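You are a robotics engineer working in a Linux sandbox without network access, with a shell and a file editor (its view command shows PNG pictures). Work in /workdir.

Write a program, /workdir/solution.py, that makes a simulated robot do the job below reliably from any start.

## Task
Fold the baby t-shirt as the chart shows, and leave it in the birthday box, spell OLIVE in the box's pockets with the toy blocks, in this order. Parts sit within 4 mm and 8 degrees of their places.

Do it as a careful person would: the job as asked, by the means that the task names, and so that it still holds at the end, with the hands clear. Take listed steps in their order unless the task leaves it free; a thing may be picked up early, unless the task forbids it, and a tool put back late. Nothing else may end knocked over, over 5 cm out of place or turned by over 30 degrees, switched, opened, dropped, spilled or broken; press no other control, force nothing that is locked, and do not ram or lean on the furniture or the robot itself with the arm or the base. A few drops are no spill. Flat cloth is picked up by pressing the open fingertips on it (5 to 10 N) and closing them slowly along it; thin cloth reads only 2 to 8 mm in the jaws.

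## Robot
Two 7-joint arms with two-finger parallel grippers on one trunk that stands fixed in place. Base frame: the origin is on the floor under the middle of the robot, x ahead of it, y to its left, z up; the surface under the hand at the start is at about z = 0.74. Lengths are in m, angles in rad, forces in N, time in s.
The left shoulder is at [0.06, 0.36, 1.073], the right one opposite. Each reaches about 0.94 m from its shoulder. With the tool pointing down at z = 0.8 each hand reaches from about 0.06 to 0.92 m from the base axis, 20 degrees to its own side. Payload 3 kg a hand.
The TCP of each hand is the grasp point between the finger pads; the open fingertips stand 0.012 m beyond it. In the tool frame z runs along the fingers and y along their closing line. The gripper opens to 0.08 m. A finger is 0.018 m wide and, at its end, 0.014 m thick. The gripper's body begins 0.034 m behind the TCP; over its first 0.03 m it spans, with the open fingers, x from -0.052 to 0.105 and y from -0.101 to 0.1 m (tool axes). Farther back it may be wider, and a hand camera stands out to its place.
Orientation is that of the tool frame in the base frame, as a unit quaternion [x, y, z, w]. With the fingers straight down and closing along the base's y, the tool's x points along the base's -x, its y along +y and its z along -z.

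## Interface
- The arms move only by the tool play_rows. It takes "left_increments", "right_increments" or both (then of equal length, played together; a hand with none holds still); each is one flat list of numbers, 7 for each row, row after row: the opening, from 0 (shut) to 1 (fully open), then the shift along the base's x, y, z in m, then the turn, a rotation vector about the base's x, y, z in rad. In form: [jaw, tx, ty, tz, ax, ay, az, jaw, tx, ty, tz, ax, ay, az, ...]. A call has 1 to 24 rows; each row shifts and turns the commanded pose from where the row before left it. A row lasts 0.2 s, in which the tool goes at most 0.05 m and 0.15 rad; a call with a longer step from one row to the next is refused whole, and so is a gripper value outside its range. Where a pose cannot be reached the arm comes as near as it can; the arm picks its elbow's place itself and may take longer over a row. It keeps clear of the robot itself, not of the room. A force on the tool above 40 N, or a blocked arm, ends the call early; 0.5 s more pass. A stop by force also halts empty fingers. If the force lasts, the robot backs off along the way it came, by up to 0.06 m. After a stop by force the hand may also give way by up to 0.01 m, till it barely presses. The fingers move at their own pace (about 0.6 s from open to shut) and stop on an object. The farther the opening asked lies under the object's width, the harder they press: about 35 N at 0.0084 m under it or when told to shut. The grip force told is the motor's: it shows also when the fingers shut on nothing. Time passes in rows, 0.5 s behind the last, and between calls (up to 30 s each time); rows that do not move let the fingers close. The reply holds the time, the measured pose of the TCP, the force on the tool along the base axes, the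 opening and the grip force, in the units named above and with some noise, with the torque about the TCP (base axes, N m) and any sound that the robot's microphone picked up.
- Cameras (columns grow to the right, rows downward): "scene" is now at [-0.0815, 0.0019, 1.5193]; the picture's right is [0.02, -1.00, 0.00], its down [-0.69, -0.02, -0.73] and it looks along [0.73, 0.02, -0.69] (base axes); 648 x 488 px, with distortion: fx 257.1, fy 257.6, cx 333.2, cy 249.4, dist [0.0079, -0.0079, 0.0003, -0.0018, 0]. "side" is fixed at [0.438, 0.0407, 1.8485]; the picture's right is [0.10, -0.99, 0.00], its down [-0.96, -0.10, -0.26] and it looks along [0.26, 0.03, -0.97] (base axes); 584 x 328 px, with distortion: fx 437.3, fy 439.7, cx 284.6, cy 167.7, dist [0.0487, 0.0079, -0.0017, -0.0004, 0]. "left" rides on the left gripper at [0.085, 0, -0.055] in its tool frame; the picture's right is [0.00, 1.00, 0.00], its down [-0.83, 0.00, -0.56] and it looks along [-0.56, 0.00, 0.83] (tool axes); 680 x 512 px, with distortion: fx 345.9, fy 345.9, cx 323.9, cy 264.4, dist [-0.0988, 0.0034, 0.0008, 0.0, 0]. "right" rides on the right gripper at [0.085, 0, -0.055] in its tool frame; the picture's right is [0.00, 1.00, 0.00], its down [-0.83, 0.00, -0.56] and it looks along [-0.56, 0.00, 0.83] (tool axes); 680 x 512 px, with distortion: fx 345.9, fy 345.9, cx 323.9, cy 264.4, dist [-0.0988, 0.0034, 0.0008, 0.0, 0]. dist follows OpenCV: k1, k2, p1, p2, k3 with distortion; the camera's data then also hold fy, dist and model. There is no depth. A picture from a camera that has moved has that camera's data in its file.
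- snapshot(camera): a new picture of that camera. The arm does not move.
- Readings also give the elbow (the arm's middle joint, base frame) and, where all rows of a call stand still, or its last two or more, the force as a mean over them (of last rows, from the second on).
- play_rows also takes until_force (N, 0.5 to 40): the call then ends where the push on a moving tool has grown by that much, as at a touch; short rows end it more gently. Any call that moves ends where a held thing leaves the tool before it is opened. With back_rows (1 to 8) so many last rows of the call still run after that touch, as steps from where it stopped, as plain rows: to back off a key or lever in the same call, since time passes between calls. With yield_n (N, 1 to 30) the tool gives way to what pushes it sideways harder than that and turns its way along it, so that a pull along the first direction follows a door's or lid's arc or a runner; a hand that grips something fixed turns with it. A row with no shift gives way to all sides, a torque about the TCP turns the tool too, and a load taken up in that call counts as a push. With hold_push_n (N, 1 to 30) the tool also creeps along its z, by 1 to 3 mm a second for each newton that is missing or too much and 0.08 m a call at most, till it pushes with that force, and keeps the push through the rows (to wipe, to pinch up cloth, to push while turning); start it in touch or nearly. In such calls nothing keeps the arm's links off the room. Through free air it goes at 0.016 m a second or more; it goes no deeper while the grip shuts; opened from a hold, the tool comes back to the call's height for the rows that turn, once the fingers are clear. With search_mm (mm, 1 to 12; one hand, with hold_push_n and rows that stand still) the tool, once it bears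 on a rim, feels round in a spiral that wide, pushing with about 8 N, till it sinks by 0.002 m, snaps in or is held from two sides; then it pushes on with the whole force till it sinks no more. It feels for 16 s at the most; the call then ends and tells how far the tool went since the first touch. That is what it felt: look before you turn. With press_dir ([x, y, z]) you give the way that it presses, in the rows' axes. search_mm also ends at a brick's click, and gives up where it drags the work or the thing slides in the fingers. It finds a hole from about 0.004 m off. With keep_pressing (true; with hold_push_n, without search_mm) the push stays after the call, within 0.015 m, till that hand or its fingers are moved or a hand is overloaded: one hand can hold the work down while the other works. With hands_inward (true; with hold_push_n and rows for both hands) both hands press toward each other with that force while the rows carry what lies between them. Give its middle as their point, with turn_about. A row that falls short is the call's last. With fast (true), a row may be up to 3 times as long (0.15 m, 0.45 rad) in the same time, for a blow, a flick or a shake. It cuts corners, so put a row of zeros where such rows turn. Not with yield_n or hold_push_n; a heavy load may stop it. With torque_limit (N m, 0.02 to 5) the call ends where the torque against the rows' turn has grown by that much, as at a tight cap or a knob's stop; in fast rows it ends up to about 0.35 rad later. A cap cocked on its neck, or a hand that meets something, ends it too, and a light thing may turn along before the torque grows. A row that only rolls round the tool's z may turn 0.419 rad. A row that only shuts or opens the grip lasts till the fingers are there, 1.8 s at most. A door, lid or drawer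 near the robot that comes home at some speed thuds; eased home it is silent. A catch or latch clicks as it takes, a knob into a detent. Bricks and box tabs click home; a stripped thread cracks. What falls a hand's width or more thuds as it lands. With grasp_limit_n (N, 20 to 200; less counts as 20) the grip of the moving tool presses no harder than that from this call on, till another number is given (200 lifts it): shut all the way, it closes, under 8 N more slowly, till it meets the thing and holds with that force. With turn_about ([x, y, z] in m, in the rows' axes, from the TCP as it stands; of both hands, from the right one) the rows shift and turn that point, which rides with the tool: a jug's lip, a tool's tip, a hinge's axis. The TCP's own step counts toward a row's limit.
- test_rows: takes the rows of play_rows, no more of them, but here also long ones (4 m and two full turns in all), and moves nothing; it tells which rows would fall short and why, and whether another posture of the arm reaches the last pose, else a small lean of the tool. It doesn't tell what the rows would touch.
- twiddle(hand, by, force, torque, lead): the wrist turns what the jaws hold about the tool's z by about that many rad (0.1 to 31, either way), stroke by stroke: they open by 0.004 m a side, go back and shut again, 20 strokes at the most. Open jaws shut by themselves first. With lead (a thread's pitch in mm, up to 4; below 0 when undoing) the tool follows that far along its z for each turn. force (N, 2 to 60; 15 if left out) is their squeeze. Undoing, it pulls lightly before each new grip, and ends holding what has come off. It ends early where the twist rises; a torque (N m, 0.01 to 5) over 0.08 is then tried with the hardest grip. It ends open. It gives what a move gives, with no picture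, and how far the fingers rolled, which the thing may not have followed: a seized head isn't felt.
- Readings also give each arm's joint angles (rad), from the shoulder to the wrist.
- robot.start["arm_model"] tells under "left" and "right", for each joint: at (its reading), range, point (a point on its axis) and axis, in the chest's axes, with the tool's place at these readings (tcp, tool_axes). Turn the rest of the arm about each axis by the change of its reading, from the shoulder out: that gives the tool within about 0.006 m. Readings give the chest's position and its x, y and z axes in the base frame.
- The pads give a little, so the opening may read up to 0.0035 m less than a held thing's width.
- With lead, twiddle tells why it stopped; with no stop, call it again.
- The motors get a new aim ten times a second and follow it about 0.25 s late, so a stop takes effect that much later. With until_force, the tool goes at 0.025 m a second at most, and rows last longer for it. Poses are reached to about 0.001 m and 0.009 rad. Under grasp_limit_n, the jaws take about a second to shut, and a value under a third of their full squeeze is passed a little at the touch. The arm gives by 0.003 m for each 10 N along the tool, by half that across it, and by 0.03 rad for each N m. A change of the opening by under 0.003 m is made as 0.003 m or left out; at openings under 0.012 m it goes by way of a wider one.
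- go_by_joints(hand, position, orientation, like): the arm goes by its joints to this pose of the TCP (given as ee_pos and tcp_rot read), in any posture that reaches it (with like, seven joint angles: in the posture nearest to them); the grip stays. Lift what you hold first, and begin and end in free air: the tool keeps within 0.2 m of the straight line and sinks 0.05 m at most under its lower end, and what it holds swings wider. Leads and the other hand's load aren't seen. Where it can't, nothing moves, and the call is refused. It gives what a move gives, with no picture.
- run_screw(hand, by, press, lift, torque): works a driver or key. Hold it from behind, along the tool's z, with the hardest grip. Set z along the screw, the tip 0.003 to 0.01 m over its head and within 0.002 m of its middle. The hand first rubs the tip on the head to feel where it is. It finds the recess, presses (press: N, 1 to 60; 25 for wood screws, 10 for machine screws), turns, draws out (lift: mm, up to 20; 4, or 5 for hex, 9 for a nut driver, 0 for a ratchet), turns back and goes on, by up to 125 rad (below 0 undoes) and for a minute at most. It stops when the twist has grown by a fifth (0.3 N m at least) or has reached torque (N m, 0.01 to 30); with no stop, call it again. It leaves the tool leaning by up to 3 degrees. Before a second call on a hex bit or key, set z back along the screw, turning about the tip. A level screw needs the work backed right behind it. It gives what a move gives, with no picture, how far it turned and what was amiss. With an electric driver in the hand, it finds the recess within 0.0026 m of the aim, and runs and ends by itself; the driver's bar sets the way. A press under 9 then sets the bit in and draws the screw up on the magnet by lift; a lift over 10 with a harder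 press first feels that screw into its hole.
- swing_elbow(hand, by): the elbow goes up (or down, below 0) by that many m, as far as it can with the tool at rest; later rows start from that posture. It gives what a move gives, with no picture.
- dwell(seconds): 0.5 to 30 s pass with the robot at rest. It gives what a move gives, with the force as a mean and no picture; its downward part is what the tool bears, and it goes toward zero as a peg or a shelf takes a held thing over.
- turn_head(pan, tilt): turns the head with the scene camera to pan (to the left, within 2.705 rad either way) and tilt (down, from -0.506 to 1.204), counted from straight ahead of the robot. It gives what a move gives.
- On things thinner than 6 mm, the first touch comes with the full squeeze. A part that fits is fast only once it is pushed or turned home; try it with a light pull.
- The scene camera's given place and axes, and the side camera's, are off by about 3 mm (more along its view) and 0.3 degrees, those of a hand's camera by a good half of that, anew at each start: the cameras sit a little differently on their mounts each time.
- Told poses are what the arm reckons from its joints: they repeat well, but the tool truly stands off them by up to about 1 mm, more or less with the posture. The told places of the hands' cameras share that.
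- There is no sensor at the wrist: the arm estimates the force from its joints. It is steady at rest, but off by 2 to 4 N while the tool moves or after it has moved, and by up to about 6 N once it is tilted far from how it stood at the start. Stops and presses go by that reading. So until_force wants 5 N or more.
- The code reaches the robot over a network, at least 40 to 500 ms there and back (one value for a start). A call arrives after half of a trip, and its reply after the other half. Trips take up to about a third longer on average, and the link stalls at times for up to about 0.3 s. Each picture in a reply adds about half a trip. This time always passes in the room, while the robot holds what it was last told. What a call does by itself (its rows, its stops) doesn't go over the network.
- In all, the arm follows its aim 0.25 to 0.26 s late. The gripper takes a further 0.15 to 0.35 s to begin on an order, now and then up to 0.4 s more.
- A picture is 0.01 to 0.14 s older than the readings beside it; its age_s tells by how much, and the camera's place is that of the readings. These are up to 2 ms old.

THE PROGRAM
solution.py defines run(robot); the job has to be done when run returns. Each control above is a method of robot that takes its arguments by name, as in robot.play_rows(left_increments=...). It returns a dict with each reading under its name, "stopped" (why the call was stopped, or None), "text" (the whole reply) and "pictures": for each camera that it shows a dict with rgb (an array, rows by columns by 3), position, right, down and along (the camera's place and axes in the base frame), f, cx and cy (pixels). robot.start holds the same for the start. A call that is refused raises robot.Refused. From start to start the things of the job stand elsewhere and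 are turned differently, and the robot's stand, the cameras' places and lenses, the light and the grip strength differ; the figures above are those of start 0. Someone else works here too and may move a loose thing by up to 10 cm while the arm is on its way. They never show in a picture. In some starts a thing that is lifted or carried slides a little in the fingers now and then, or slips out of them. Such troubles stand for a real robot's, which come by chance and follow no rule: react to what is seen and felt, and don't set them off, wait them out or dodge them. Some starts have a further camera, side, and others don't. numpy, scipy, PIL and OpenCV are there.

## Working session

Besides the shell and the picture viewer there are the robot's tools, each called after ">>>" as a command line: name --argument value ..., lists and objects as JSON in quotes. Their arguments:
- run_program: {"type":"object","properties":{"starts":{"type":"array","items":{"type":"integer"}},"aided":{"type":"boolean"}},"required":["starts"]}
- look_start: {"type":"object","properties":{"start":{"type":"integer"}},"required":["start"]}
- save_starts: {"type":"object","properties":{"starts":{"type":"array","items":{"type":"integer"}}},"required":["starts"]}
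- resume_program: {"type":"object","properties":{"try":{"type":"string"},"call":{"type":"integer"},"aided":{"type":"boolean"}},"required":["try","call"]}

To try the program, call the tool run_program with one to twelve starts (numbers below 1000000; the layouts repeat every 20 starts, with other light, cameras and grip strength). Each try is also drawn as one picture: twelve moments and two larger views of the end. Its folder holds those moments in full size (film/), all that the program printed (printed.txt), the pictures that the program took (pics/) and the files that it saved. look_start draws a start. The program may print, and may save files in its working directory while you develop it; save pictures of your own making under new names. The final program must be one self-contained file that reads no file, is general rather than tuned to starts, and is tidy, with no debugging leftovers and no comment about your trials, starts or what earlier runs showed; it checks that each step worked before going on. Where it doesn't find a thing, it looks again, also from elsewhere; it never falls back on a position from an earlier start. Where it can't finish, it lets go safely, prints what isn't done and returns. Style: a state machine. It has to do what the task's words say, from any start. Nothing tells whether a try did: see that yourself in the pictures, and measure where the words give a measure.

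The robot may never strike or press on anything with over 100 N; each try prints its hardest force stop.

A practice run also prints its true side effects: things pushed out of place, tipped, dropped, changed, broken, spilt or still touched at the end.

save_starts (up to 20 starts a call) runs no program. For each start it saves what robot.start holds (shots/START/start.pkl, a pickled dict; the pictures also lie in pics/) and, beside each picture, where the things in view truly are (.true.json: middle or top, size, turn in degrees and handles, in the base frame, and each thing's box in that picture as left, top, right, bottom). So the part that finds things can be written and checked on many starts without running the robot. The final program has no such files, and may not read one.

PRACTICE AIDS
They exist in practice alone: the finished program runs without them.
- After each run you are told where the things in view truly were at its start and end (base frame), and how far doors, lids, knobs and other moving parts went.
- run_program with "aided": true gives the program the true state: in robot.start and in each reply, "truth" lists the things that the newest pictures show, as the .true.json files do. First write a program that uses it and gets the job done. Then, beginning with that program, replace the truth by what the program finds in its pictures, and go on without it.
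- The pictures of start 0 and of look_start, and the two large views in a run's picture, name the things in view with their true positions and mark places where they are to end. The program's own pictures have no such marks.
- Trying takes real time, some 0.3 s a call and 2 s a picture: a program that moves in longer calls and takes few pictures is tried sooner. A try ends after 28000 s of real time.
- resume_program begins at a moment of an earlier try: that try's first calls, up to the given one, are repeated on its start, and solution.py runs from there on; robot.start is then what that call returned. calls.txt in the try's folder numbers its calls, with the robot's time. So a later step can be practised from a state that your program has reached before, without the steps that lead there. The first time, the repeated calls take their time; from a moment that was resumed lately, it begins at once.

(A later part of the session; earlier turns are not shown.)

>>> run_program --starts '[0,1,3]'

```text
start 0: the program ran to its end; ended at 20 s after 10 calls; force stops 0; side effects: wj tee is still touched; picture: runs/007_start0/film.png
truly, at the start (base frame, m): birthday box top [0.69, -0.3, 0.744], turned -90.0 degrees; baby t-shirt middle [0.769, 0.098, 0.761], its own corners (two of the hem, then the upper outer ends) [[0.739, 0.003, 0.742], [0.78, 0.033, 0.762], [0.884, 0.055, 0.743], [0.702, 0.172, 0.741]], the middle of its top edge [0.86, 0.1, 0.748], 27% lying open; red toy block middle [0.803, 0.412, 0.756], turned -82.0 degrees; orange toy block middle [0.664, 0.36, 0.756], turned -122.0 degrees; green toy block middle [0.767, 0.355, 0.756], turned -94.0 degrees; blue toy block middle [0.732, 0.478, 0.756], turned -71.0 degrees; purple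 toy block middle [0.638, 0.447, 0.756], turned -115.0 degrees; birthday box middle [0.725, -0.3, 0.757], turned -90.0 degrees; folding chart middle [1.048, -0.005, 0.873], turned -86.0 degrees
truly, at the end (base frame, m): birthday box top [0.69, -0.3, 0.744], turned -90.0 degrees; baby t-shirt middle [0.769, 0.097, 0.76], its own corners (two of the hem, then the upper outer ends) [[0.739, 0.008, 0.741], [0.781, 0.033, 0.761], [0.884, 0.055, 0.743], [0.702, 0.172, 0.741]], the middle of its top edge [0.86, 0.1, 0.748], 26% lying open; red toy block middle [0.803, 0.412, 0.756], turned -82.0 degrees; orange toy block middle [0.664, 0.36, 0.756], turned -122.0 degrees; green toy block middle [0.767, 0.355, 0.756], turned -94.0 degrees; blue toy block middle [0.732, 0.478, 0.756], turned -71.0 degrees; purple toy block middle [0.638, 0.447, 0.756], turned -115.0 degrees; folding chart middle [1.048, -0.005, 0.873], turned -86.0 degrees; birthday box middle [0.725, -0.3, 0.757], turned -90.0 degrees

start 1: the program ran to its end; ended at 50 s after 32 calls; force stops 3, the hardest at 40 N; side effects: none; picture: runs/007_start1/film.png
truly, at the start (base frame, m): birthday box top [0.69, -0.3, 0.744], turned -90.0 degrees; baby t-shirt middle [0.769, 0.097, 0.761], its own corners (two of the hem, then the upper outer ends) [[0.739, 0.002, 0.742], [0.781, 0.033, 0.762], [0.884, 0.055, 0.743], [0.702, 0.171, 0.741]], the middle of its top edge [0.86, 0.099, 0.748], 27% lying open; red toy block middle [0.809, 0.44, 0.756], turned -116.0 degrees; orange toy block middle [0.739, 0.314, 0.756], turned -159.0 degrees; green toy block middle [0.874, 0.474, 0.756], turned -92.0 degrees; blue toy block middle [0.812, 0.368, 0.756], turned -36.0 degrees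; purple toy block middle [0.615, 0.444, 0.756], turned -104.0 degrees; birthday box middle [0.725, -0.3, 0.757], turned -90.0 degrees
truly, at the end (base frame, m): birthday box top [0.69, -0.3, 0.744], turned -90.0 degrees; baby t-shirt middle [0.769, 0.097, 0.761], its own corners (two of the hem, then the upper outer ends) [[0.739, 0.002, 0.742], [0.781, 0.033, 0.762], [0.884, 0.055, 0.743], [0.702, 0.171, 0.741]], the middle of its top edge [0.86, 0.099, 0.748], 27% lying open; red toy block middle [0.809, 0.44, 0.756], turned -116.0 degrees; orange toy block middle [0.739, 0.314, 0.756], turned -159.0 degrees; green toy block middle [0.874, 0.474, 0.756], turned -92.0 degrees; blue toy block middle [0.812, 0.368, 0.756], turned -36.0 degrees; purple toy block middle [0.615, 0.444, 0.756], turned -104.0 degrees; birthday box middle [0.725, -0.3, 0.757], turned -90.0 degrees

start 3: the program ran to its end; ended at 17 s after 8 calls; force stops 0; side effects: wj tee is still touched; picture: runs/007_start3/film.png
truly, at the start (base frame, m): birthday box top [0.69, -0.3, 0.744], turned -90.0 degrees; baby t-shirt middle [0.769, 0.097, 0.761], its own corners (two of the hem, then the upper outer ends) [[0.739, 0.002, 0.742], [0.781, 0.033, 0.762], [0.884, 0.055, 0.743], [0.702, 0.171, 0.741]], the middle of its top edge [0.86, 0.099, 0.748], 27% lying open; red toy block middle [0.702, 0.294, 0.756], turned -90.0 degrees; orange toy block middle [0.568, 0.457, 0.756], turned -143.0 degrees; green toy block middle [0.865, 0.318, 0.756], turned -85.0 degrees; blue toy block middle [0.753, 0.294, 0.756], turned -72.0 degrees; purple toy block middle [0.754, 0.365, 0.756], turned -99.0 degrees
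truly, at the end (base frame, m): birthday box top [0.69, -0.3, 0.744], turned -90.0 degrees; baby t-shirt middle [0.769, 0.096, 0.76], its own corners (two of the hem, then the upper outer ends) [[0.739, 0.005, 0.741], [0.781, 0.033, 0.761], [0.884, 0.055, 0.743], [0.702, 0.171, 0.741]], the middle of its top edge [0.86, 0.099, 0.748], 26% lying open; red toy block middle [0.702, 0.294, 0.756], turned -90.0 degrees; orange toy block middle [0.568, 0.457, 0.756], turned -143.0 degrees; green toy block middle [0.865, 0.318, 0.756], turned -85.0 degrees; blue toy block middle [0.753, 0.294, 0.756], turned -72.0 degrees; purple toy block middle [0.754, 0.365, 0.756], turned -99.0 degrees; birthday box middle [0.725, -0.3, 0.757], turned -90.0 degrees; folding chart middle [1.103, 0.116, 0.873], turned -93.0 degrees
```

```bash
cd /workdir; tail -n 70 runs/007_start*/log.txt | cut -c1-220
```

```text
==> runs/007_start0/log.txt <==
  down t=3.3 z=0.7568 w=0.0242 g=0.1 Fz=1.0 []
  shut t=9.3 z=0.7557 w=0.0061 g=3.7 Fz=5.9 []
  dwell t=10.6 z=0.7557 w=0.0061 g=4.0 Fz=5.9 []
  dwell t=11.9 z=0.7557 w=0.0061 g=4.2 Fz=5.9 []
  dwell t=13.1 z=0.7557 w=0.0061 g=4.0 Fz=5.9 []
  lift t=14.6 z=0.7565 w=0.004 g=35.1 Fz=1.6 []
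  dwell t=15.9 z=0.7565 w=0.004 g=35.4 Fz=1.5 []
  again t=16.9 z=0.7565 w=0.004 g=35.2 Fz=1.5 []
  again200 t=17.8 z=0.7565 w=0.004 g=34.6 Fz=1.5 []
  reopen t=19.4 z=0.7568 w=0.004 g=35.1 Fz=1.3 []

==> runs/007_start1/log.txt <==
bare push 3
  down t=3.3 z=0.7547 w=0.0237 g=0.1 Fz=1.0 []
  shut t=5.0 z=0.7536 w=0.0 g=30.8 Fz=1.0 []
  dwell t=6.3 z=0.7536 w=0.0 g=30.9 Fz=1.0 []
  dwell t=7.7 z=0.7536 w=0.0 g=31.3 Fz=1.1 []
bare push 3
  down t=9.3 z=0.7553 w=0.0239 g=0.1 Fz=0.4 []
  shut t=10.7 z=0.7543 w=0.0 g=31.3 Fz=0.5 []
  dwell t=12.0 z=0.7543 w=0.0 g=30.6 Fz=0.5 []
  dwell t=13.3 z=0.7543 w=0.0 g=30.3 Fz=0.4 []
bare push 6
  down t=14.9 z=0.7549 w=0.0239 g=0.1 Fz=0.1 []
  shut t=16.5 z=0.7522 w=0.0 g=30.6 Fz=2.5 []
  dwell t=17.8 z=0.7522 w=0.0 g=31.0 Fz=2.6 []
  dwell t=19.2 z=0.7522 w=0.0 g=31.6 Fz=2.7 []
bare push 6
  down t=20.8 z=0.754 w=0.0239 g=0.1 Fz=0.8 []
STOP stopped in row 2 (right hand): the force on the tool passed its limit at 40 N (the reading
  shut t=22.3 z=0.7538 w=0.0099 g=0.0 Fz=0.4 ['stops so far: 1, the hardest at 40 N', 'stopped in row 2 (right hand): the force on the tool passed its limit at 40 N (the readings are from after the stop); the commanded p
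  dwell t=23.7 z=0.7538 w=0.0101 g=0.4 Fz=0.7 ['stops so far: 1, the hardest at 40 N']
  dwell t=25.1 z=0.7538 w=0.0101 g=0.3 Fz=0.6 ['stops so far: 1, the hardest at 40 N']
bare push 10
  down t=26.6 z=0.7552 w=0.0241 g=0.0 Fz=0.6 ['stops so far: 1, the hardest at 40 N']
  shut t=28.3 z=0.7522 w=0.0 g=30.5 Fz=2.9 ['stops so far: 1, the hardest at 40 N']
  dwell t=29.6 z=0.7522 w=0.0 g=30.0 Fz=3.4 ['stops so far: 1, the hardest at 40 N']
  dwell t=30.9 z=0.7522 w=0.0 g=29.9 Fz=3.4 ['stops so far: 1, the hardest at 40 N']
bare push 10
  down t=32.5 z=0.7542 w=0.0239 g=0.1 Fz=1.7 ['stops so far: 1, the hardest at 40 N']
STOP stopped in row 2 (right hand): the force on the tool passed its limit at 40 N (the reading
  shut t=34.1 z=0.7541 w=0.0099 g=0.0 Fz=2.0 ['stops so far: 2, the hardest at 40 N', 'stopped in row 2 (right hand): the force on the tool passed its limit at 40 N (the readings are from after the stop); the commanded p
  dwell t=35.4 z=0.7542 w=0.0099 g=0.0 Fz=-0.1 ['stops so far: 2, the hardest at 40 N']
  dwell t=36.7 z=0.7542 w=0.0099 g=0.0 Fz=-0.1 ['stops so far: 2, the hardest at 40 N']
bare moving rows 0.002
STOP stopped in row 4 (right hand): the force on the tool passed its limit at 40 N (the reading
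  down t=38.5 z=0.7522 w=0.0239 g=0.3 Fz=1.7 ['stops so far: 3, the hardest at 40 N', 'stopped in row 4 (right hand): the force on the tool passed its limit at 40 N (the readings are from after the stop); the commanded p
  shut t=40.5 z=0.7522 w=0.0 g=30.8 Fz=0.5 ['stops so far: 3, the hardest at 40 N']
  dwell t=41.9 z=0.7522 w=0.0 g=30.8 Fz=0.5 ['stops so far: 3, the hardest at 40 N']
  dwell t=43.2 z=0.7522 w=0.0 g=31.4 Fz=0.5 ['stops so far: 3, the hardest at 40 N']
bare moving rows 0.004
  down t=44.8 z=0.752 w=0.0237 g=0.0 Fz=3.7 ['stops so far: 3, the hardest at 40 N']
  shut t=46.8 z=0.7521 w=0.0 g=30.1 Fz=5.3 ['stops so far: 3, the hardest at 40 N']
  dwell t=48.1 z=0.7521 w=0.0 g=30.1 Fz=5.2 ['stops so far: 3, the hardest at 40 N']
  dwell t=49.4 z=0.7521 w=0.0 g=29.9 Fz=5.1 ['stops so far: 3, the hardest at 40 N']

==> runs/007_start3/log.txt <==
  down t=3.2 z=0.757 w=0.0236 g=0.2 Fz=4.6 []
  shut moving t=9.6 z=0.756 w=0.0057 g=5.0 Fz=7.0 []
  dwell t=10.7 z=0.756 w=0.0057 g=4.8 Fz=7.0 []
  dwell t=12.0 z=0.756 w=0.0057 g=5.0 Fz=7.0 []
  dwell t=13.2 z=0.756 w=0.0057 g=5.0 Fz=7.0 []
  lift t=14.1 z=0.7581 w=0.0053 g=5.0 Fz=2.4 []
  dwell t=15.2 z=0.7585 w=0.0053 g=4.1 Fz=2.4 []
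  reopen t=17.4 z=0.7585 w=0.0042 g=17.7 Fz=2.3 []
```

```bash
cd /workdir; ls; cat lib0.py; cat o.py; cat m.py; cat summ.py; ls runs
```

```text
lib0.py
m.py
o.py
pics
runs
shots
solution.py
start0
summ.py
v
import time, pickle
import numpy as np, cv2
from scipy.spatial.transform import Rotation as Rot

DOWN = Rot.from_quat([0, 1, 0, 0])
def tool(yaw=0.0, pitch=0.0, roll=0.0):
    """yaw about base z, pitch about yawed y, roll about yawed x (degrees)"""
    return Rot.from_euler('ZYX', [yaw, pitch, roll], degrees=True) * DOWN
TZ=0.74
_log=open('log.txt','w')
def print(*a):
    _log.write(' '.join(str(x) for x in a)+'\n'); _log.flush()
class R:
    def __init__(s, robot):
        s.r = robot; s.last = robot.start; s.n = 0
        if 'left_ee_pos' not in s.last: s.last=robot.dwell(seconds=0.5)
        s.jaw = {h: min(1.0, s.last[h+'_width']/0.08) if s.last[h+'_grip_force']<3 else 0.0 for h in ('left','right')}
        s.truth=s.last.get('truth')
    def pos(s,h): return np.array(s.last[h+'_ee_pos'])
    def rot(s,h): return Rot.from_quat(s.last[h+'_tcp_rot'])
    def info(s,tag='',hs=('left','right')):
        l=s.last
        print(f"[{tag}] t={l['time_s']:.1f} stop={l['stopped']}",' | '.join(f"{h[0]} {l[h+'_ee_pos']} w {l[h+'_width']} F {l[h+'_force']} g {l[h+'_grip_force']}" for h in hs))
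    def shirt(s):
        for t in s.truth or []:
            if 'shirt' in t.get('name',''): return t
    def ps(s,tag=''):
        t=s.shirt()
        if t: print('   shirt',tag,{k:t[k] for k in t if k not in('name','corners')})
    def path(s, L=None, Rr=None, step=0.04, astep=0.12, **kw):
        """L, Rr: lists of (pos, rot, jaw) waypoints, same length"""
        W={'left':L,'right':Rr}; W={h:w for h,w in W.items() if w}
        cur={h:(s.pos(h),s.rot(h)) for h in W}; rows={h:[] for h in W}
        for i in range(len(next(iter(W.values())))):
            n=1; d={}
            for h in W:
                p,q,j=(list(W[h][i])+[None,None])[:3]
                p=cur[h][0] if p is None else np.array(p,float); q=cur[h][1] if q is None else q
                if j is not None: s.jaw[h]=j
                d[h]=(p-cur[h][0],(q*cur[h][1].inv()).as_rotvec()); cur[h]=(p,q)
                n=max(n,int(np.ceil(np.linalg.norm(d[h][0])/step)),int(np.ceil(np.linalg.norm(d[h][1])/astep)))
            for h in W:
                rows[h]+=[[s.jaw[h],*(d[h][0]/n),*(d[h][1]/n)]]*n
        return s.play(rows,**kw)
    def play(s,rows,**kw):
        N=len(next(iter(rows.values())))
        for i in range(0,N,24):
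            a={h+'_increments':[float(x) for r in rows[h][i:i+24] for x in r] for h in rows}
            s.last=s.r.play_rows(**a,**kw)
            for h in rows: s.jaw[h]=rows[h][min(N,i+24)-1][0]
            if s.last['stopped']:
                print('STOP',s.last['stopped'][:90]); break
        return s.last
    def go(s,h,p=None,q=None,j=None,**kw):
        return s.path(**{('L' if h=='left' else 'Rr'):[(p,q,j)]},**kw)
    def via(s,h,w,**kw):
        return s.path(**{('L' if h=='left' else 'Rr'):w},**kw)
    def snap(s,c):
        r=s.r.snapshot(camera=c)
        s.truth=r.get('truth') or s.truth
        return r['pictures'][c]
    def pinch(s,h,xy,q,op=0.4,f=6,z0=0.775,n=6):
        s.via(h,[([*xy,z0+0.05],q,op),([*xy,z0],q,op)])
        s.go(h,[*xy,0.745],until_force=5,step=0.005); s.info('touch',[h])
        s.play({h:[[op*(1-(i+1)/n),0,0,0,0,0,0] for i in range(n)]+[[0]*7]*3},hold_push_n=f); s.info('shut',[h])
IDS= {0: [0.6577, -0.0452, 1.0077], 1: [0.6605, -0.153, 1.0781], 2: [0.5659, -0.1448, 1.0394], 3: [0.5265, -0.13, 1.0866], 4: [0.5378, -0.1067, 1.015], 5: [0.6299, -0.1142, 1.0629], 6: [0.6469, -0.1997, 1.0478], 7: [0.5886, -0.1674, 1.0523], 8: [0.6442, -0.1307, 1.0904], 9: [0.5019, -0.229, 1.0721], 10: [0.4821, -0.0498, 1.0445], 11: [0.6222, -0.1398, 1.0833], 12: [0.6463, -0.1083, 1.0255], 13: [0.5315, -0.1118, 1.0808], 14: [0.6714, -0.1139, 1.0905], 15: [0.48, -0.0727, 1.0371], 16: [0.6711, -0.1308, 1.0329], 17: [0.4089, -0.039, 1.0803], 18: [0.5803, -0.1012, 1.0886], 19: [0.5134, -0.0854, 0.9853]}
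def sid(robot):
    p=np.array(robot.start['right_ee_pos'])
    return min(IDS,key=lambda k:np.linalg.norm(p-IDS[k]))

SH={'left':np.array([0.06,0.36,1.073]),'right':np.array([0.06,-0.36,1.073])}
def stretch(h,p,q):
    z=q.apply([0,0,1]); v=SH[h]-(np.array(p)-0.207*z); a=v@z
    return np.hypot(a,np.linalg.norm(v-a*z)-0.088)
def reach_tool(h,p,yaw,lim=0.705):
    best=None
    for t in sorted(range(-18,36,2),key=abs):
        q=tool(yaw,t); s=stretch(h,p,q)
        if s<lim: return q
        if best is None or s<best[0]: best=(s,q)
    return best[1]
def pinch2(r,W,op=0.4,f=6,n=4,z0=0.77):
    """W: {hand:(xy,q)}"""
    kw=lambda z:{('L' if h=='left' else 'Rr'):[([*W[h][0],zz],W[h][1],op) for zz in z] for h in W}
    r.path(**kw([0.83,z0,0.756]),step=0.045,astep=0.14); r.info('down',W)
    r.play({h:[[op*(1-(i+1)/n),0,0,0,0,0,0] for i in range(n)]+[[0]*7]*1 for h in W},hold_push_n=f); r.info('shut',W)
def overview(r,h='left'):
    o='right' if h=='left' else 'left'; sg=1 if h=='left' else -1
    r.path(**{('L' if h=='left' else 'Rr'):[([0.63,0.05,1.08],tool(0,12),1)],('L' if o=='left' else 'Rr'):[([0.5,-0.35*sg,1.0],tool(0),1)]},step=0.05,astep=0.15)
    r.snap(h); r.ps()

def two(W): return {('L' if h=='left' else 'Rr'):w for h,w in W.items()}
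def grab(r,W,op,mode,z0=0.80):
    r.path(**two({h:[([*W[h][0],z0],W[h][1],op),([*W[h][0],0.768],),([*W[h][0],0.7565],)] for h in W}),step=0.05,astep=0.15); r.info('down',W)
    Z=[0]*7
    if mode=='a': r.play({h:[[op]+[0]*6]+[Z]*2 for h in W},hold_push_n=6)
    if mode=='b': r.play({h:[[op]+[0]*6]+[Z]*3 for h in W},hold_push_n=6,grasp_limit_n=60)
    if mode=='c': r.play({h:[[op,0,0,-0.0035,0,0,0]]+[[op]+[0]*6]+[Z]*2 for h in W})
    if mode=='d': r.play({h:[[op]+[0]*6]+[Z]*2 for h in W},hold_push_n=3.5)
    r.info('shut '+mode,W)
def drop(r,hs,op=0.4):
    r.play({h:[[op,0,0,0,0,0,0]]+[[op,0,0,0.01,0,0,0]]+[[op,0,0,0.045,0,0,0]]*2 for h in hs})
def unit(v): return np.array(v)/np.linalg.norm(v)
def rot2(v,deg):
    c,s=np.cos(np.radians(deg)),np.sin(np.radians(deg)); return np.array([c*v[0]-s*v[1],s*v[0]+c*v[1]])
import cv2,numpy as np,sys,glob,os,json
def load(f):
    c=json.load(open(f[:-4]+'.json')); c={k:(np.array(v) if isinstance(v,list) else v) for k,v in c.items()}
    c['rgb']=cv2.imread(f)[:,:,::-1].copy(); return c
def project(c,P):
    d=P-c['position']; z=d@c['along']; z=np.maximum(z,1e-3); x=d@c['right']/z; y=d@c['down']/z
    k1,k2,p1,p2,k3=c['dist']; r2=np.minimum(x*x+y*y,2.5); g=1+k1*r2+k2*r2*r2
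    return np.stack([c['cx']+c['f']*(x*g+2*p1*x*y+p2*(r2+2*x*x)),c['cy']+c['fy']*(y*g+p1*(r2+2*y*y)+2*p2*x*y)],-1)
def ortho(c,x0=0.48,x1=0.98,y0=-0.22,y1=0.3,res=0.001,z=0.744,grid=True):
    X,Y=np.meshgrid(np.arange(x1,x0,-res),np.arange(y1,y0,-res),indexing='ij')
    uv=project(c,np.stack([X,Y,np.full_like(X,z)],-1)).astype(np.float32)
    im=cv2.remap(c['rgb'][:,:,::-1],uv[...,0],uv[...,1],cv2.INTER_CUBIC)
    if grid:
        for x in np.arange(np.ceil(x0*20)/20,x1,0.05):
            for y in np.arange(np.ceil(y0*20)/20,y1,0.05):
                cv2.circle(im,(int(round((y1-y)/res)),int(round((x1-x)/res))),1,(0,0,255),-1)
        for x in np.arange(np.ceil(x0*10)/10,x1,0.1): cv2.putText(im,f'{x:.1f}',(0,int((x1-x)/res)+4),0,0.4,(0,0,255),1)
        for y in np.arange(np.ceil(y0*10)/10,y1,0.1): cv2.putText(im,f'{y:.1f}',(int((y1-y)/res)-10,im.shape[0]-4),0,0.4,(0,0,255),1)
    return im
def mont(ims,cols,out='v/a.png',sc=1):
    H=max(i.shape[0] for i in ims);W=max(i.shape[1] for i in ims)
    o=np.zeros((H*((len(ims)+cols-1)//cols),W*cols,3),np.uint8)
    for k,i in enumerate(ims): o[k//cols*H:k//cols*H+i.shape[0],k%cols*W:k%cols*W+i.shape[1]]=i
    cv2.imwrite(out,cv2.resize(o,None,fx=sc,fy=sc,interpolation=cv2.INTER_AREA if sc<1 else cv2.INTER_CUBIC))
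def lab(im,t):
    cv2.putText(im,t,(30,16),0,0.55,(0,0,0),3);cv2.putText(im,t,(30,16),0,0.55,(0,255,255),1);return im
def runs(n): return sorted(glob.glob(f'runs/{n}_*'),key=lambda d:int(''.join(ch for ch in d.split('start')[-1] if ch.isdigit()) or 0))
def pics(d,pat='*'): return [f for f in sorted(glob.glob(f'{d}/pics/{pat}.png')) if '/000_' not in f]
def view(f,mode):
    c=load(f)
    if mode=='o': im=ortho(c,**({'y0':-0.42,'y1':0.1} if f.split('/')[1].endswith('start9') else {}))
    else:
        im=c['rgb'][:,:,::-1].copy()
        if 'left' in f or 'right' in f: im=cv2.resize(cv2.rotate(im,cv2.ROTATE_180),(520,392),interpolation=cv2.INTER_AREA)
        elif 'scene' in f:
            u,v=project(c,np.array([0.68,0.04,0.92])).astype(int); w=int(c['f']*0.4)
            im=cv2.resize(im[max(v-w,0):v+w,max(u-w,0):u+w],(500,500),interpolation=cv2.INTER_CUBIC)
    return lab(im,f.split('/')[1].split('_')[-1]+' '+os.path.basename(f)[:-4])
if __name__=='__main__':
    # o.py run cols scale spec...   spec = pattern:index:mode
    ims=[]
    for d in runs(sys.argv[1]) if not os.path.isdir(sys.argv[1]) else [sys.argv[1]]:
        for sp in sys.argv[4:]:
            pat,idx,mode=sp.split(':'); fs=pics(d,'*'+pat)
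            if idx!='a':
                try: fs=[fs[int(idx)]]
                except IndexError: ims.append(np.zeros((10,10,3),np.uint8)); continue
            ims+=[view(f,mode) for f in fs]
    mont(ims,int(sys.argv[2]),sc=float(sys.argv[3]))
import cv2,numpy as np,sys,glob,os
# montage: m.py run [pattern] [cols] [scale]
run=sys.argv[1]; d=sorted(glob.glob(f'runs/{run}*'))[0] if not os.path.isdir(run) else run
pat=sys.argv[2] if len(sys.argv)>2 else '*'
cols=int(sys.argv[3]) if len(sys.argv)>3 else 3
sc=float(sys.argv[4]) if len(sys.argv)>4 else 1
fs=[]
for p in pat.split(','): fs+=glob.glob(f'{d}/pics/{p}.png')
fs=[f for f in sorted(set(fs)) if '/000_' not in f]
ims=[]
for f in fs:
    im=cv2.imread(f)
    if 'left' in f or 'right' in f: im=cv2.rotate(im,cv2.ROTATE_180)
    if 'scene' in f: im=cv2.resize(im[100:340,180:500],None,fx=2.125,fy=2.125,interpolation=cv2.INTER_CUBIC)
    if 'side' in f: im=cv2.resize(im[0:328,80:515],(680,512),interpolation=cv2.INTER_CUBIC)
    c=np.zeros((512,680,3),np.uint8);c[:im.shape[0],:im.shape[1]]=im[:512,:680]
    cv2.putText(c,os.path.basename(f)[:-4],(5,22),0,0.8,(0,255,255),2);ims.append(c)
while len(ims)%cols: ims.append(ims[0]*0)
o=np.vstack([np.hstack(ims[i:i+cols]) for i in range(0,len(ims),cols)])
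cv2.imwrite('v/a.png',cv2.resize(o,None,fx=sc,fy=sc,interpolation=cv2.INTER_AREA if sc<1 else cv2.INTER_CUBIC))
import pickle, json, numpy as np, cv2, glob
ims=[];ims2=[]
for s in range(20):
    st=pickle.load(open(f'shots/{s}/start.pkl','rb'))
    if s==0:
        for k,v in st.items():
            if k!='pictures': print(k, v)
        print({k:(v if k!='rgb' else v.shape) for k,v in st['pictures']['scene'].items()})
    th={}
    for f in glob.glob(f'shots/{s}/pics/*.true.json'):
        for t in json.load(open(f))['things']:
            th[t['name']+('_top' if 'top' in t else '')]=t
    print('==',s,{k:(p['rgb'].shape[:2],p['f']) for k,p in st['pictures'].items()}, st['pictures']['scene']['position'], st['left_ee_pos'], st['right_ee_pos'])
    for k,t in th.items():
        print('   ',k,{a:b for a,b in t.items() if a in('centre','top','yaw','tilt','lies_open','size') and not (a=='size' and 'block' in k)})
    im=st['pictures']['scene']['rgb'][:,:,::-1]
    h,w=im.shape[:2]
    ims.append(cv2.resize(im,(480,360)))
    if 'side' in st['pictures']:
        ims2.append(cv2.resize(st['pictures']['side']['rgb'][:,:,::-1],(584,328)))
import os
os.makedirs('v',exist_ok=True)
cv2.imwrite('v/scenes.png',np.vstack([np.hstack(ims[i*4:i*4+4]) for i in range(5)]))
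while len(ims2)%3: ims2.append(ims2[0]*0)
cv2.imwrite('v/sides.png',np.vstack([np.hstack(ims2[i*3:i*3+3]) for i in range(len(ims2)//3)]))
002_start0
003_start0
004_start0
004_start1
004_start2
004_start3
004_start4
004_start5
005_start0
005_start1
005_start10
005_start2
005_start3
005_start4
005_start5
005_start6
005_start8
006_start0
006_start1
006_start10
006_start11
006_start12
006_start2
006_start3
006_start4
006_start5
006_start6
006_start7
006_start8
007_start0
007_start1
007_start3
```

```bash
cd /workdir; cat solution.py | tail -60; ls runs/006_start3 runs/006_start3/pics | head -80; cat runs/006_start3/calls.txt | cut -c1-200
```

```text
    best=None
    for t in sorted(range(-18,36,2),key=abs):
        q=tool(yaw,t); s=stretch(h,p,q)
        if s<lim: return q
        if best is None or s<best[0]: best=(s,q)
    return best[1]
def pinch2(r,W,op=0.4,f=6,n=4,z0=0.77):
    """W: {hand:(xy,q)}"""
    kw=lambda z:{('L' if h=='left' else 'Rr'):[([*W[h][0],zz],W[h][1],op) for zz in z] for h in W}
    r.path(**kw([0.83,z0,0.756]),step=0.045,astep=0.14); r.info('down',W)
    r.play({h:[[op*(1-(i+1)/n),0,0,0,0,0,0] for i in range(n)]+[[0]*7]*1 for h in W},hold_push_n=f); r.info('shut',W)
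def overview(r,h='left'):
    o='right' if h=='left' else 'left'; sg=1 if h=='left' else -1
    r.path(**{('L' if h=='left' else 'Rr'):[([0.63,0.05,1.08],tool(0,12),1)],('L' if o=='left' else 'Rr'):[([0.5,-0.35*sg,1.0],tool(0),1)]},step=0.05,astep=0.15)
    r.snap(h); r.ps()

def two(W): return {('L' if h=='left' else 'Rr'):w for h,w in W.items()}
def grab(r,W,op,mode,z0=0.80):
    r.path(**two({h:[([*W[h][0],z0],W[h][1],op),([*W[h][0],0.768],),([*W[h][0],0.7565],)] for h in W}),step=0.05,astep=0.15); r.info('down',W)
    Z=[0]*7
    if mode=='a': r.play({h:[[op]+[0]*6]+[Z]*2 for h in W},hold_push_n=6)
    if mode=='b': r.play({h:[[op]+[0]*6]+[Z]*3 for h in W},hold_push_n=6,grasp_limit_n=60)
    if mode=='c': r.play({h:[[op,0,0,-0.0035,0,0,0]]+[[op]+[0]*6]+[Z]*2 for h in W})
    if mode=='d': r.play({h:[[op]+[0]*6]+[Z]*2 for h in W},hold_push_n=3.5)
    r.info('shut '+mode,W)
def drop(r,hs,op=0.4):
    r.play({h:[[op,0,0,0,0,0,0]]+[[op,0,0,0.01,0,0,0]]+[[op,0,0,0.045,0,0,0]]*2 for h in hs})
def unit(v): return np.array(v)/np.linalg.norm(v)
def rot2(v,deg):
    c,s=np.cos(np.radians(deg)),np.sin(np.radians(deg)); return np.array([c*v[0]-s*v[1],s*v[0]+c*v[1]])
def run(robot):
    r=R(robot); k=sid(robot); h='right'
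    def st(tag):
        l=r.last; print(f"  {tag} t={l['time_s']:.1f} z={l[h+'_ee_pos'][2]} w={l[h+'_width']} g={l[h+'_grip_force']} Fz={l[h+'_force'][2]}",[x for x in l['text'].split('\n') if not x.startswith(('left','right_','right j','chest','head','time'))])
    def poll(n=2):
        for i in range(n): r.last=robot.dwell(seconds=0.5); st('dwell')
    Z=[0]*7; p=[0.6,-0.05]
    def down(op,q,z=0.7535):
        r.via(h,[([*p,0.80],q,op),([*p,0.765],),([*p,z],)],step=0.05,astep=0.15); st('down')
    if k==1:
        for f in (3,6,10):
            for q in (tool(90),tool(90,-15)):
                print('bare push',f)
                down(0.3,q,0.755); r.play({h:[[0.3]+[0]*6,Z]},hold_push_n=f); st('shut'); poll()
        for dz in (0.002,0.004):
            print('bare moving rows',dz)
            down(0.3,tool(90),0.753-dz); r.play({h:[[0,0,0,0.0002,0,0,0]]*4}); st('shut'); poll()
    else:
        p=[0.738,0.008]; q=tool(90,-10)
        down(0.3,q,0.7565)
        if k==0:
            r.play({h:[[0.3]+[0]*6,Z]},hold_push_n=6); st('shut'); poll(3)
            r.play({h:[[0,0,0,0.005,0,0,0]]}); st('lift'); poll(1)
            r.play({h:[Z]}); st('again')
            r.play({h:[Z]},grasp_limit_n=200); st('again200')
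            r.play({h:[[0.02]+[0]*6,Z]}); st('reopen')
        if k==3:
            r.play({h:[[0.3,0,0,-0.003,0,0,0]]+[[0,0,0,0.0002,0,0,0]]*3}); st('shut moving'); poll(3)
            r.play({h:[[0,0,0,0.005,0,0,0]]}); st('lift'); poll(1)
            r.play({h:[[0.15]+[0]*6,Z]}); st('reopen')
runs/006_start3:
calls.txt
film
film.png
log.txt
pics
printed.txt
solution.py

runs/006_start3/pics:
000_left.json
000_left.png
000_right.json
000_right.png
000_scene.json
000_scene.png
000_side.json
000_side.png
006_scene.json
006_scene.png
011_left.json
011_left.png
014_right.json
014_right.png
022_left.json
022_left.png
1 3.0 s play_rows
2 4.9 s play_rows
3 11.1 s play_rows
4 15.1 s play_rows
5 15.4 s snapshot
6 19.4 s play_rows
7 22.1 s play_rows
8 25.8 s play_rows
9 25.9 s snapshot
10 29.5 s play_rows
11 29.7 s snapshot
12 31.3 s play_rows
13 37.4 s play_rows
14 39.3 s play_rows
15 41.0 s play_rows
16 43.5 s play_rows
17 43.8 s snapshot
```

```bash
cd /workdir; cat runs/006_start3/solution.py | sed -n '/^def run/,$p'; cat runs/006_start3/log.txt | cut -c1-260; python3 o.py runs/006_start3 2 1.4 left:a:o
```

```text
def run(robot):
    r=R(robot); k=sid(robot); t0=time.time()
    H,hy,op,mode,d,sep,ty=V[k]; print('exp',k,V[k])
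    A=np.array([0.690,0.157])
    r.path(L=[([0.66,0.2,0.88],tool(-90,-10))],Rr=[([0.68,-0.05,0.88],tool(hy,-10))],step=0.05,astep=0.15)
    grab(r,{'right':(H,tool(hy,-10)),'left':(A,tool(-90,-10))},op,mode,z0=0.82)
    yl=0.185; yr=yl-sep; QL,QR=tool(-90),tool(90)
    r.path(L=[([0.66,0.17,0.9],QL),([0.56,yl,1.06+d],),([0.45,yl,1.03+d],)],Rr=[([0.66,-0.06,0.9],QR),([0.56,yr,1.06],),([0.45,yr,1.03],)],step=0.05,astep=0.15); r.info('up')
    r.snap('scene'); r.ps('hang')
    r.path(L=[([0.45,yl,0.80+d],),([0.47+d,yl,0.785],),([0.82,yl,0.775],),([0.845,yl,0.762],tool(-90,-10))],
           Rr=[([0.45,yr,0.80],),([0.47,yr,0.785],),([0.82-d,yr,0.775],),([0.845-d,yr,0.762],)],step=0.05); r.info('laid')
    drop(r,('left','right'))
    overview(r)
    t=r.shirt(); h1,h2=np.array(t['own_corners'][0][:2]),np.array(t['own_corners'][1][:2]); n=np.array(t['neck'][:2])
    u=rot2(unit(n-h2),19.5); v=rot2(u,-90); goal=h2+0.25*v
    p=h1+0.008*u-0.004*v; g=goal+0.008*u
    print('tidy',p,g)
    yaw=ty+np.degrees(np.arctan2(v[1],v[0]))
    r.path(L=[([0.55,0.3,1.05],tool(0))],Rr=[([*p,0.85],reach_tool('right',[*p,0.85],yaw))],step=0.05,astep=0.15)
    r.snap('right')
    grab(r,{'right':(p,reach_tool('right',[*p,0.76],yaw))},0.25,mode)
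    q=reach_tool('right',[*g,0.77],yaw)
    r.via('right',[([*p,0.84],),([*(p+g)/2,0.81],),([*g,0.765],q)],step=0.04); r.info('pulled',['right'])
    drop(r,['right'])
    overview(r)
    print('real',time.time()-t0)
exp 3 ((0.738, 0.008), 90, 0.3, 'd', 0.07, 0.28, 0)
[down] t=4.9 stop=None r [0.7378, 0.0077, 0.7564] w 0.0243 F [0.3, 2.2, 3.6] g 0.2 | l [0.6894, 0.1563, 0.7572] w 0.0236 F [-0.2, 0.2, 0.9] g 0.0
[shut d] t=11.1 stop=None r [0.7373, 0.0075, 0.7564] w 0.0042 F [0.7, 2.9, 4.5] g 10.8 | l [0.6894, 0.156, 0.7567] w 0.0019 F [0.2, 0.9, 3.4] g 28.1
[up] t=15.1 stop=None l [0.4506, 0.1857, 1.0983] w 0.0019 F [0.7, -0.4, -1.5] g 28.1 | r [0.4503, -0.0949, 1.0301] w 0.0042 F [1.8, 2.5, 1.9] g 11.5
   shirt hang {'centre': [0.449, 0.053, 0.917], 'top_z': 1.091, 'own_corners': [[0.452, -0.097, 1.008], [0.466, -0.126, 0.826], [0.432, 0.086, 0.708], [0.446, 0.202, 1.08]], 'lies_open': 0.14, 'neck': [0.453, 0.173, 0.872]}
[laid] t=19.4 stop=None l [0.8455, 0.1847, 0.7627] w 0.0019 F [-0.2, -1.7, -0.9] g 28.2 | r [0.775, -0.0951, 0.7617] w 0.0038 F [0.7, 3.1, 3.2] g 10.8
   shirt  {'centre': [0.68, 0.055, 0.742], 'top_z': 0.761, 'own_corners': [[0.817, -0.09, 0.756], [0.592, -0.141, 0.747], [0.503, 0.101, 0.692], [0.854, 0.181, 0.746]], 'lies_open': 0.92, 'neck': [0.651, 0.205, 0.742]}
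tidy [ 0.8116938 -0.0827997] [ 0.83697004 -0.09046607]
[down] t=31.3 stop=None r [0.8111, -0.0827, 0.7565] w 0.0201 F [0.6, 1.8, 3.2] g 0.0
[shut d] t=37.4 stop=None r [0.8113, -0.0823, 0.7564] w 0.0027 F [0.2, 1.6, 3.6] g 13.0
[pulled] t=39.3 stop=None r [0.8363, -0.0904, 0.7667] w 0.0027 F [-0.7, 1.3, 0.4] g 12.3
   shirt  {'centre': [0.687, 0.045, 0.743], 'top_z': 0.761, 'own_corners': [[0.847, -0.095, 0.757], [0.605, -0.149, 0.751], [0.501, 0.092, 0.7], [0.862, 0.16, 0.746]], 'lies_open': 0.93, 'neck': [0.656, 0.198, 0.742]}
real 575.9453997612
```

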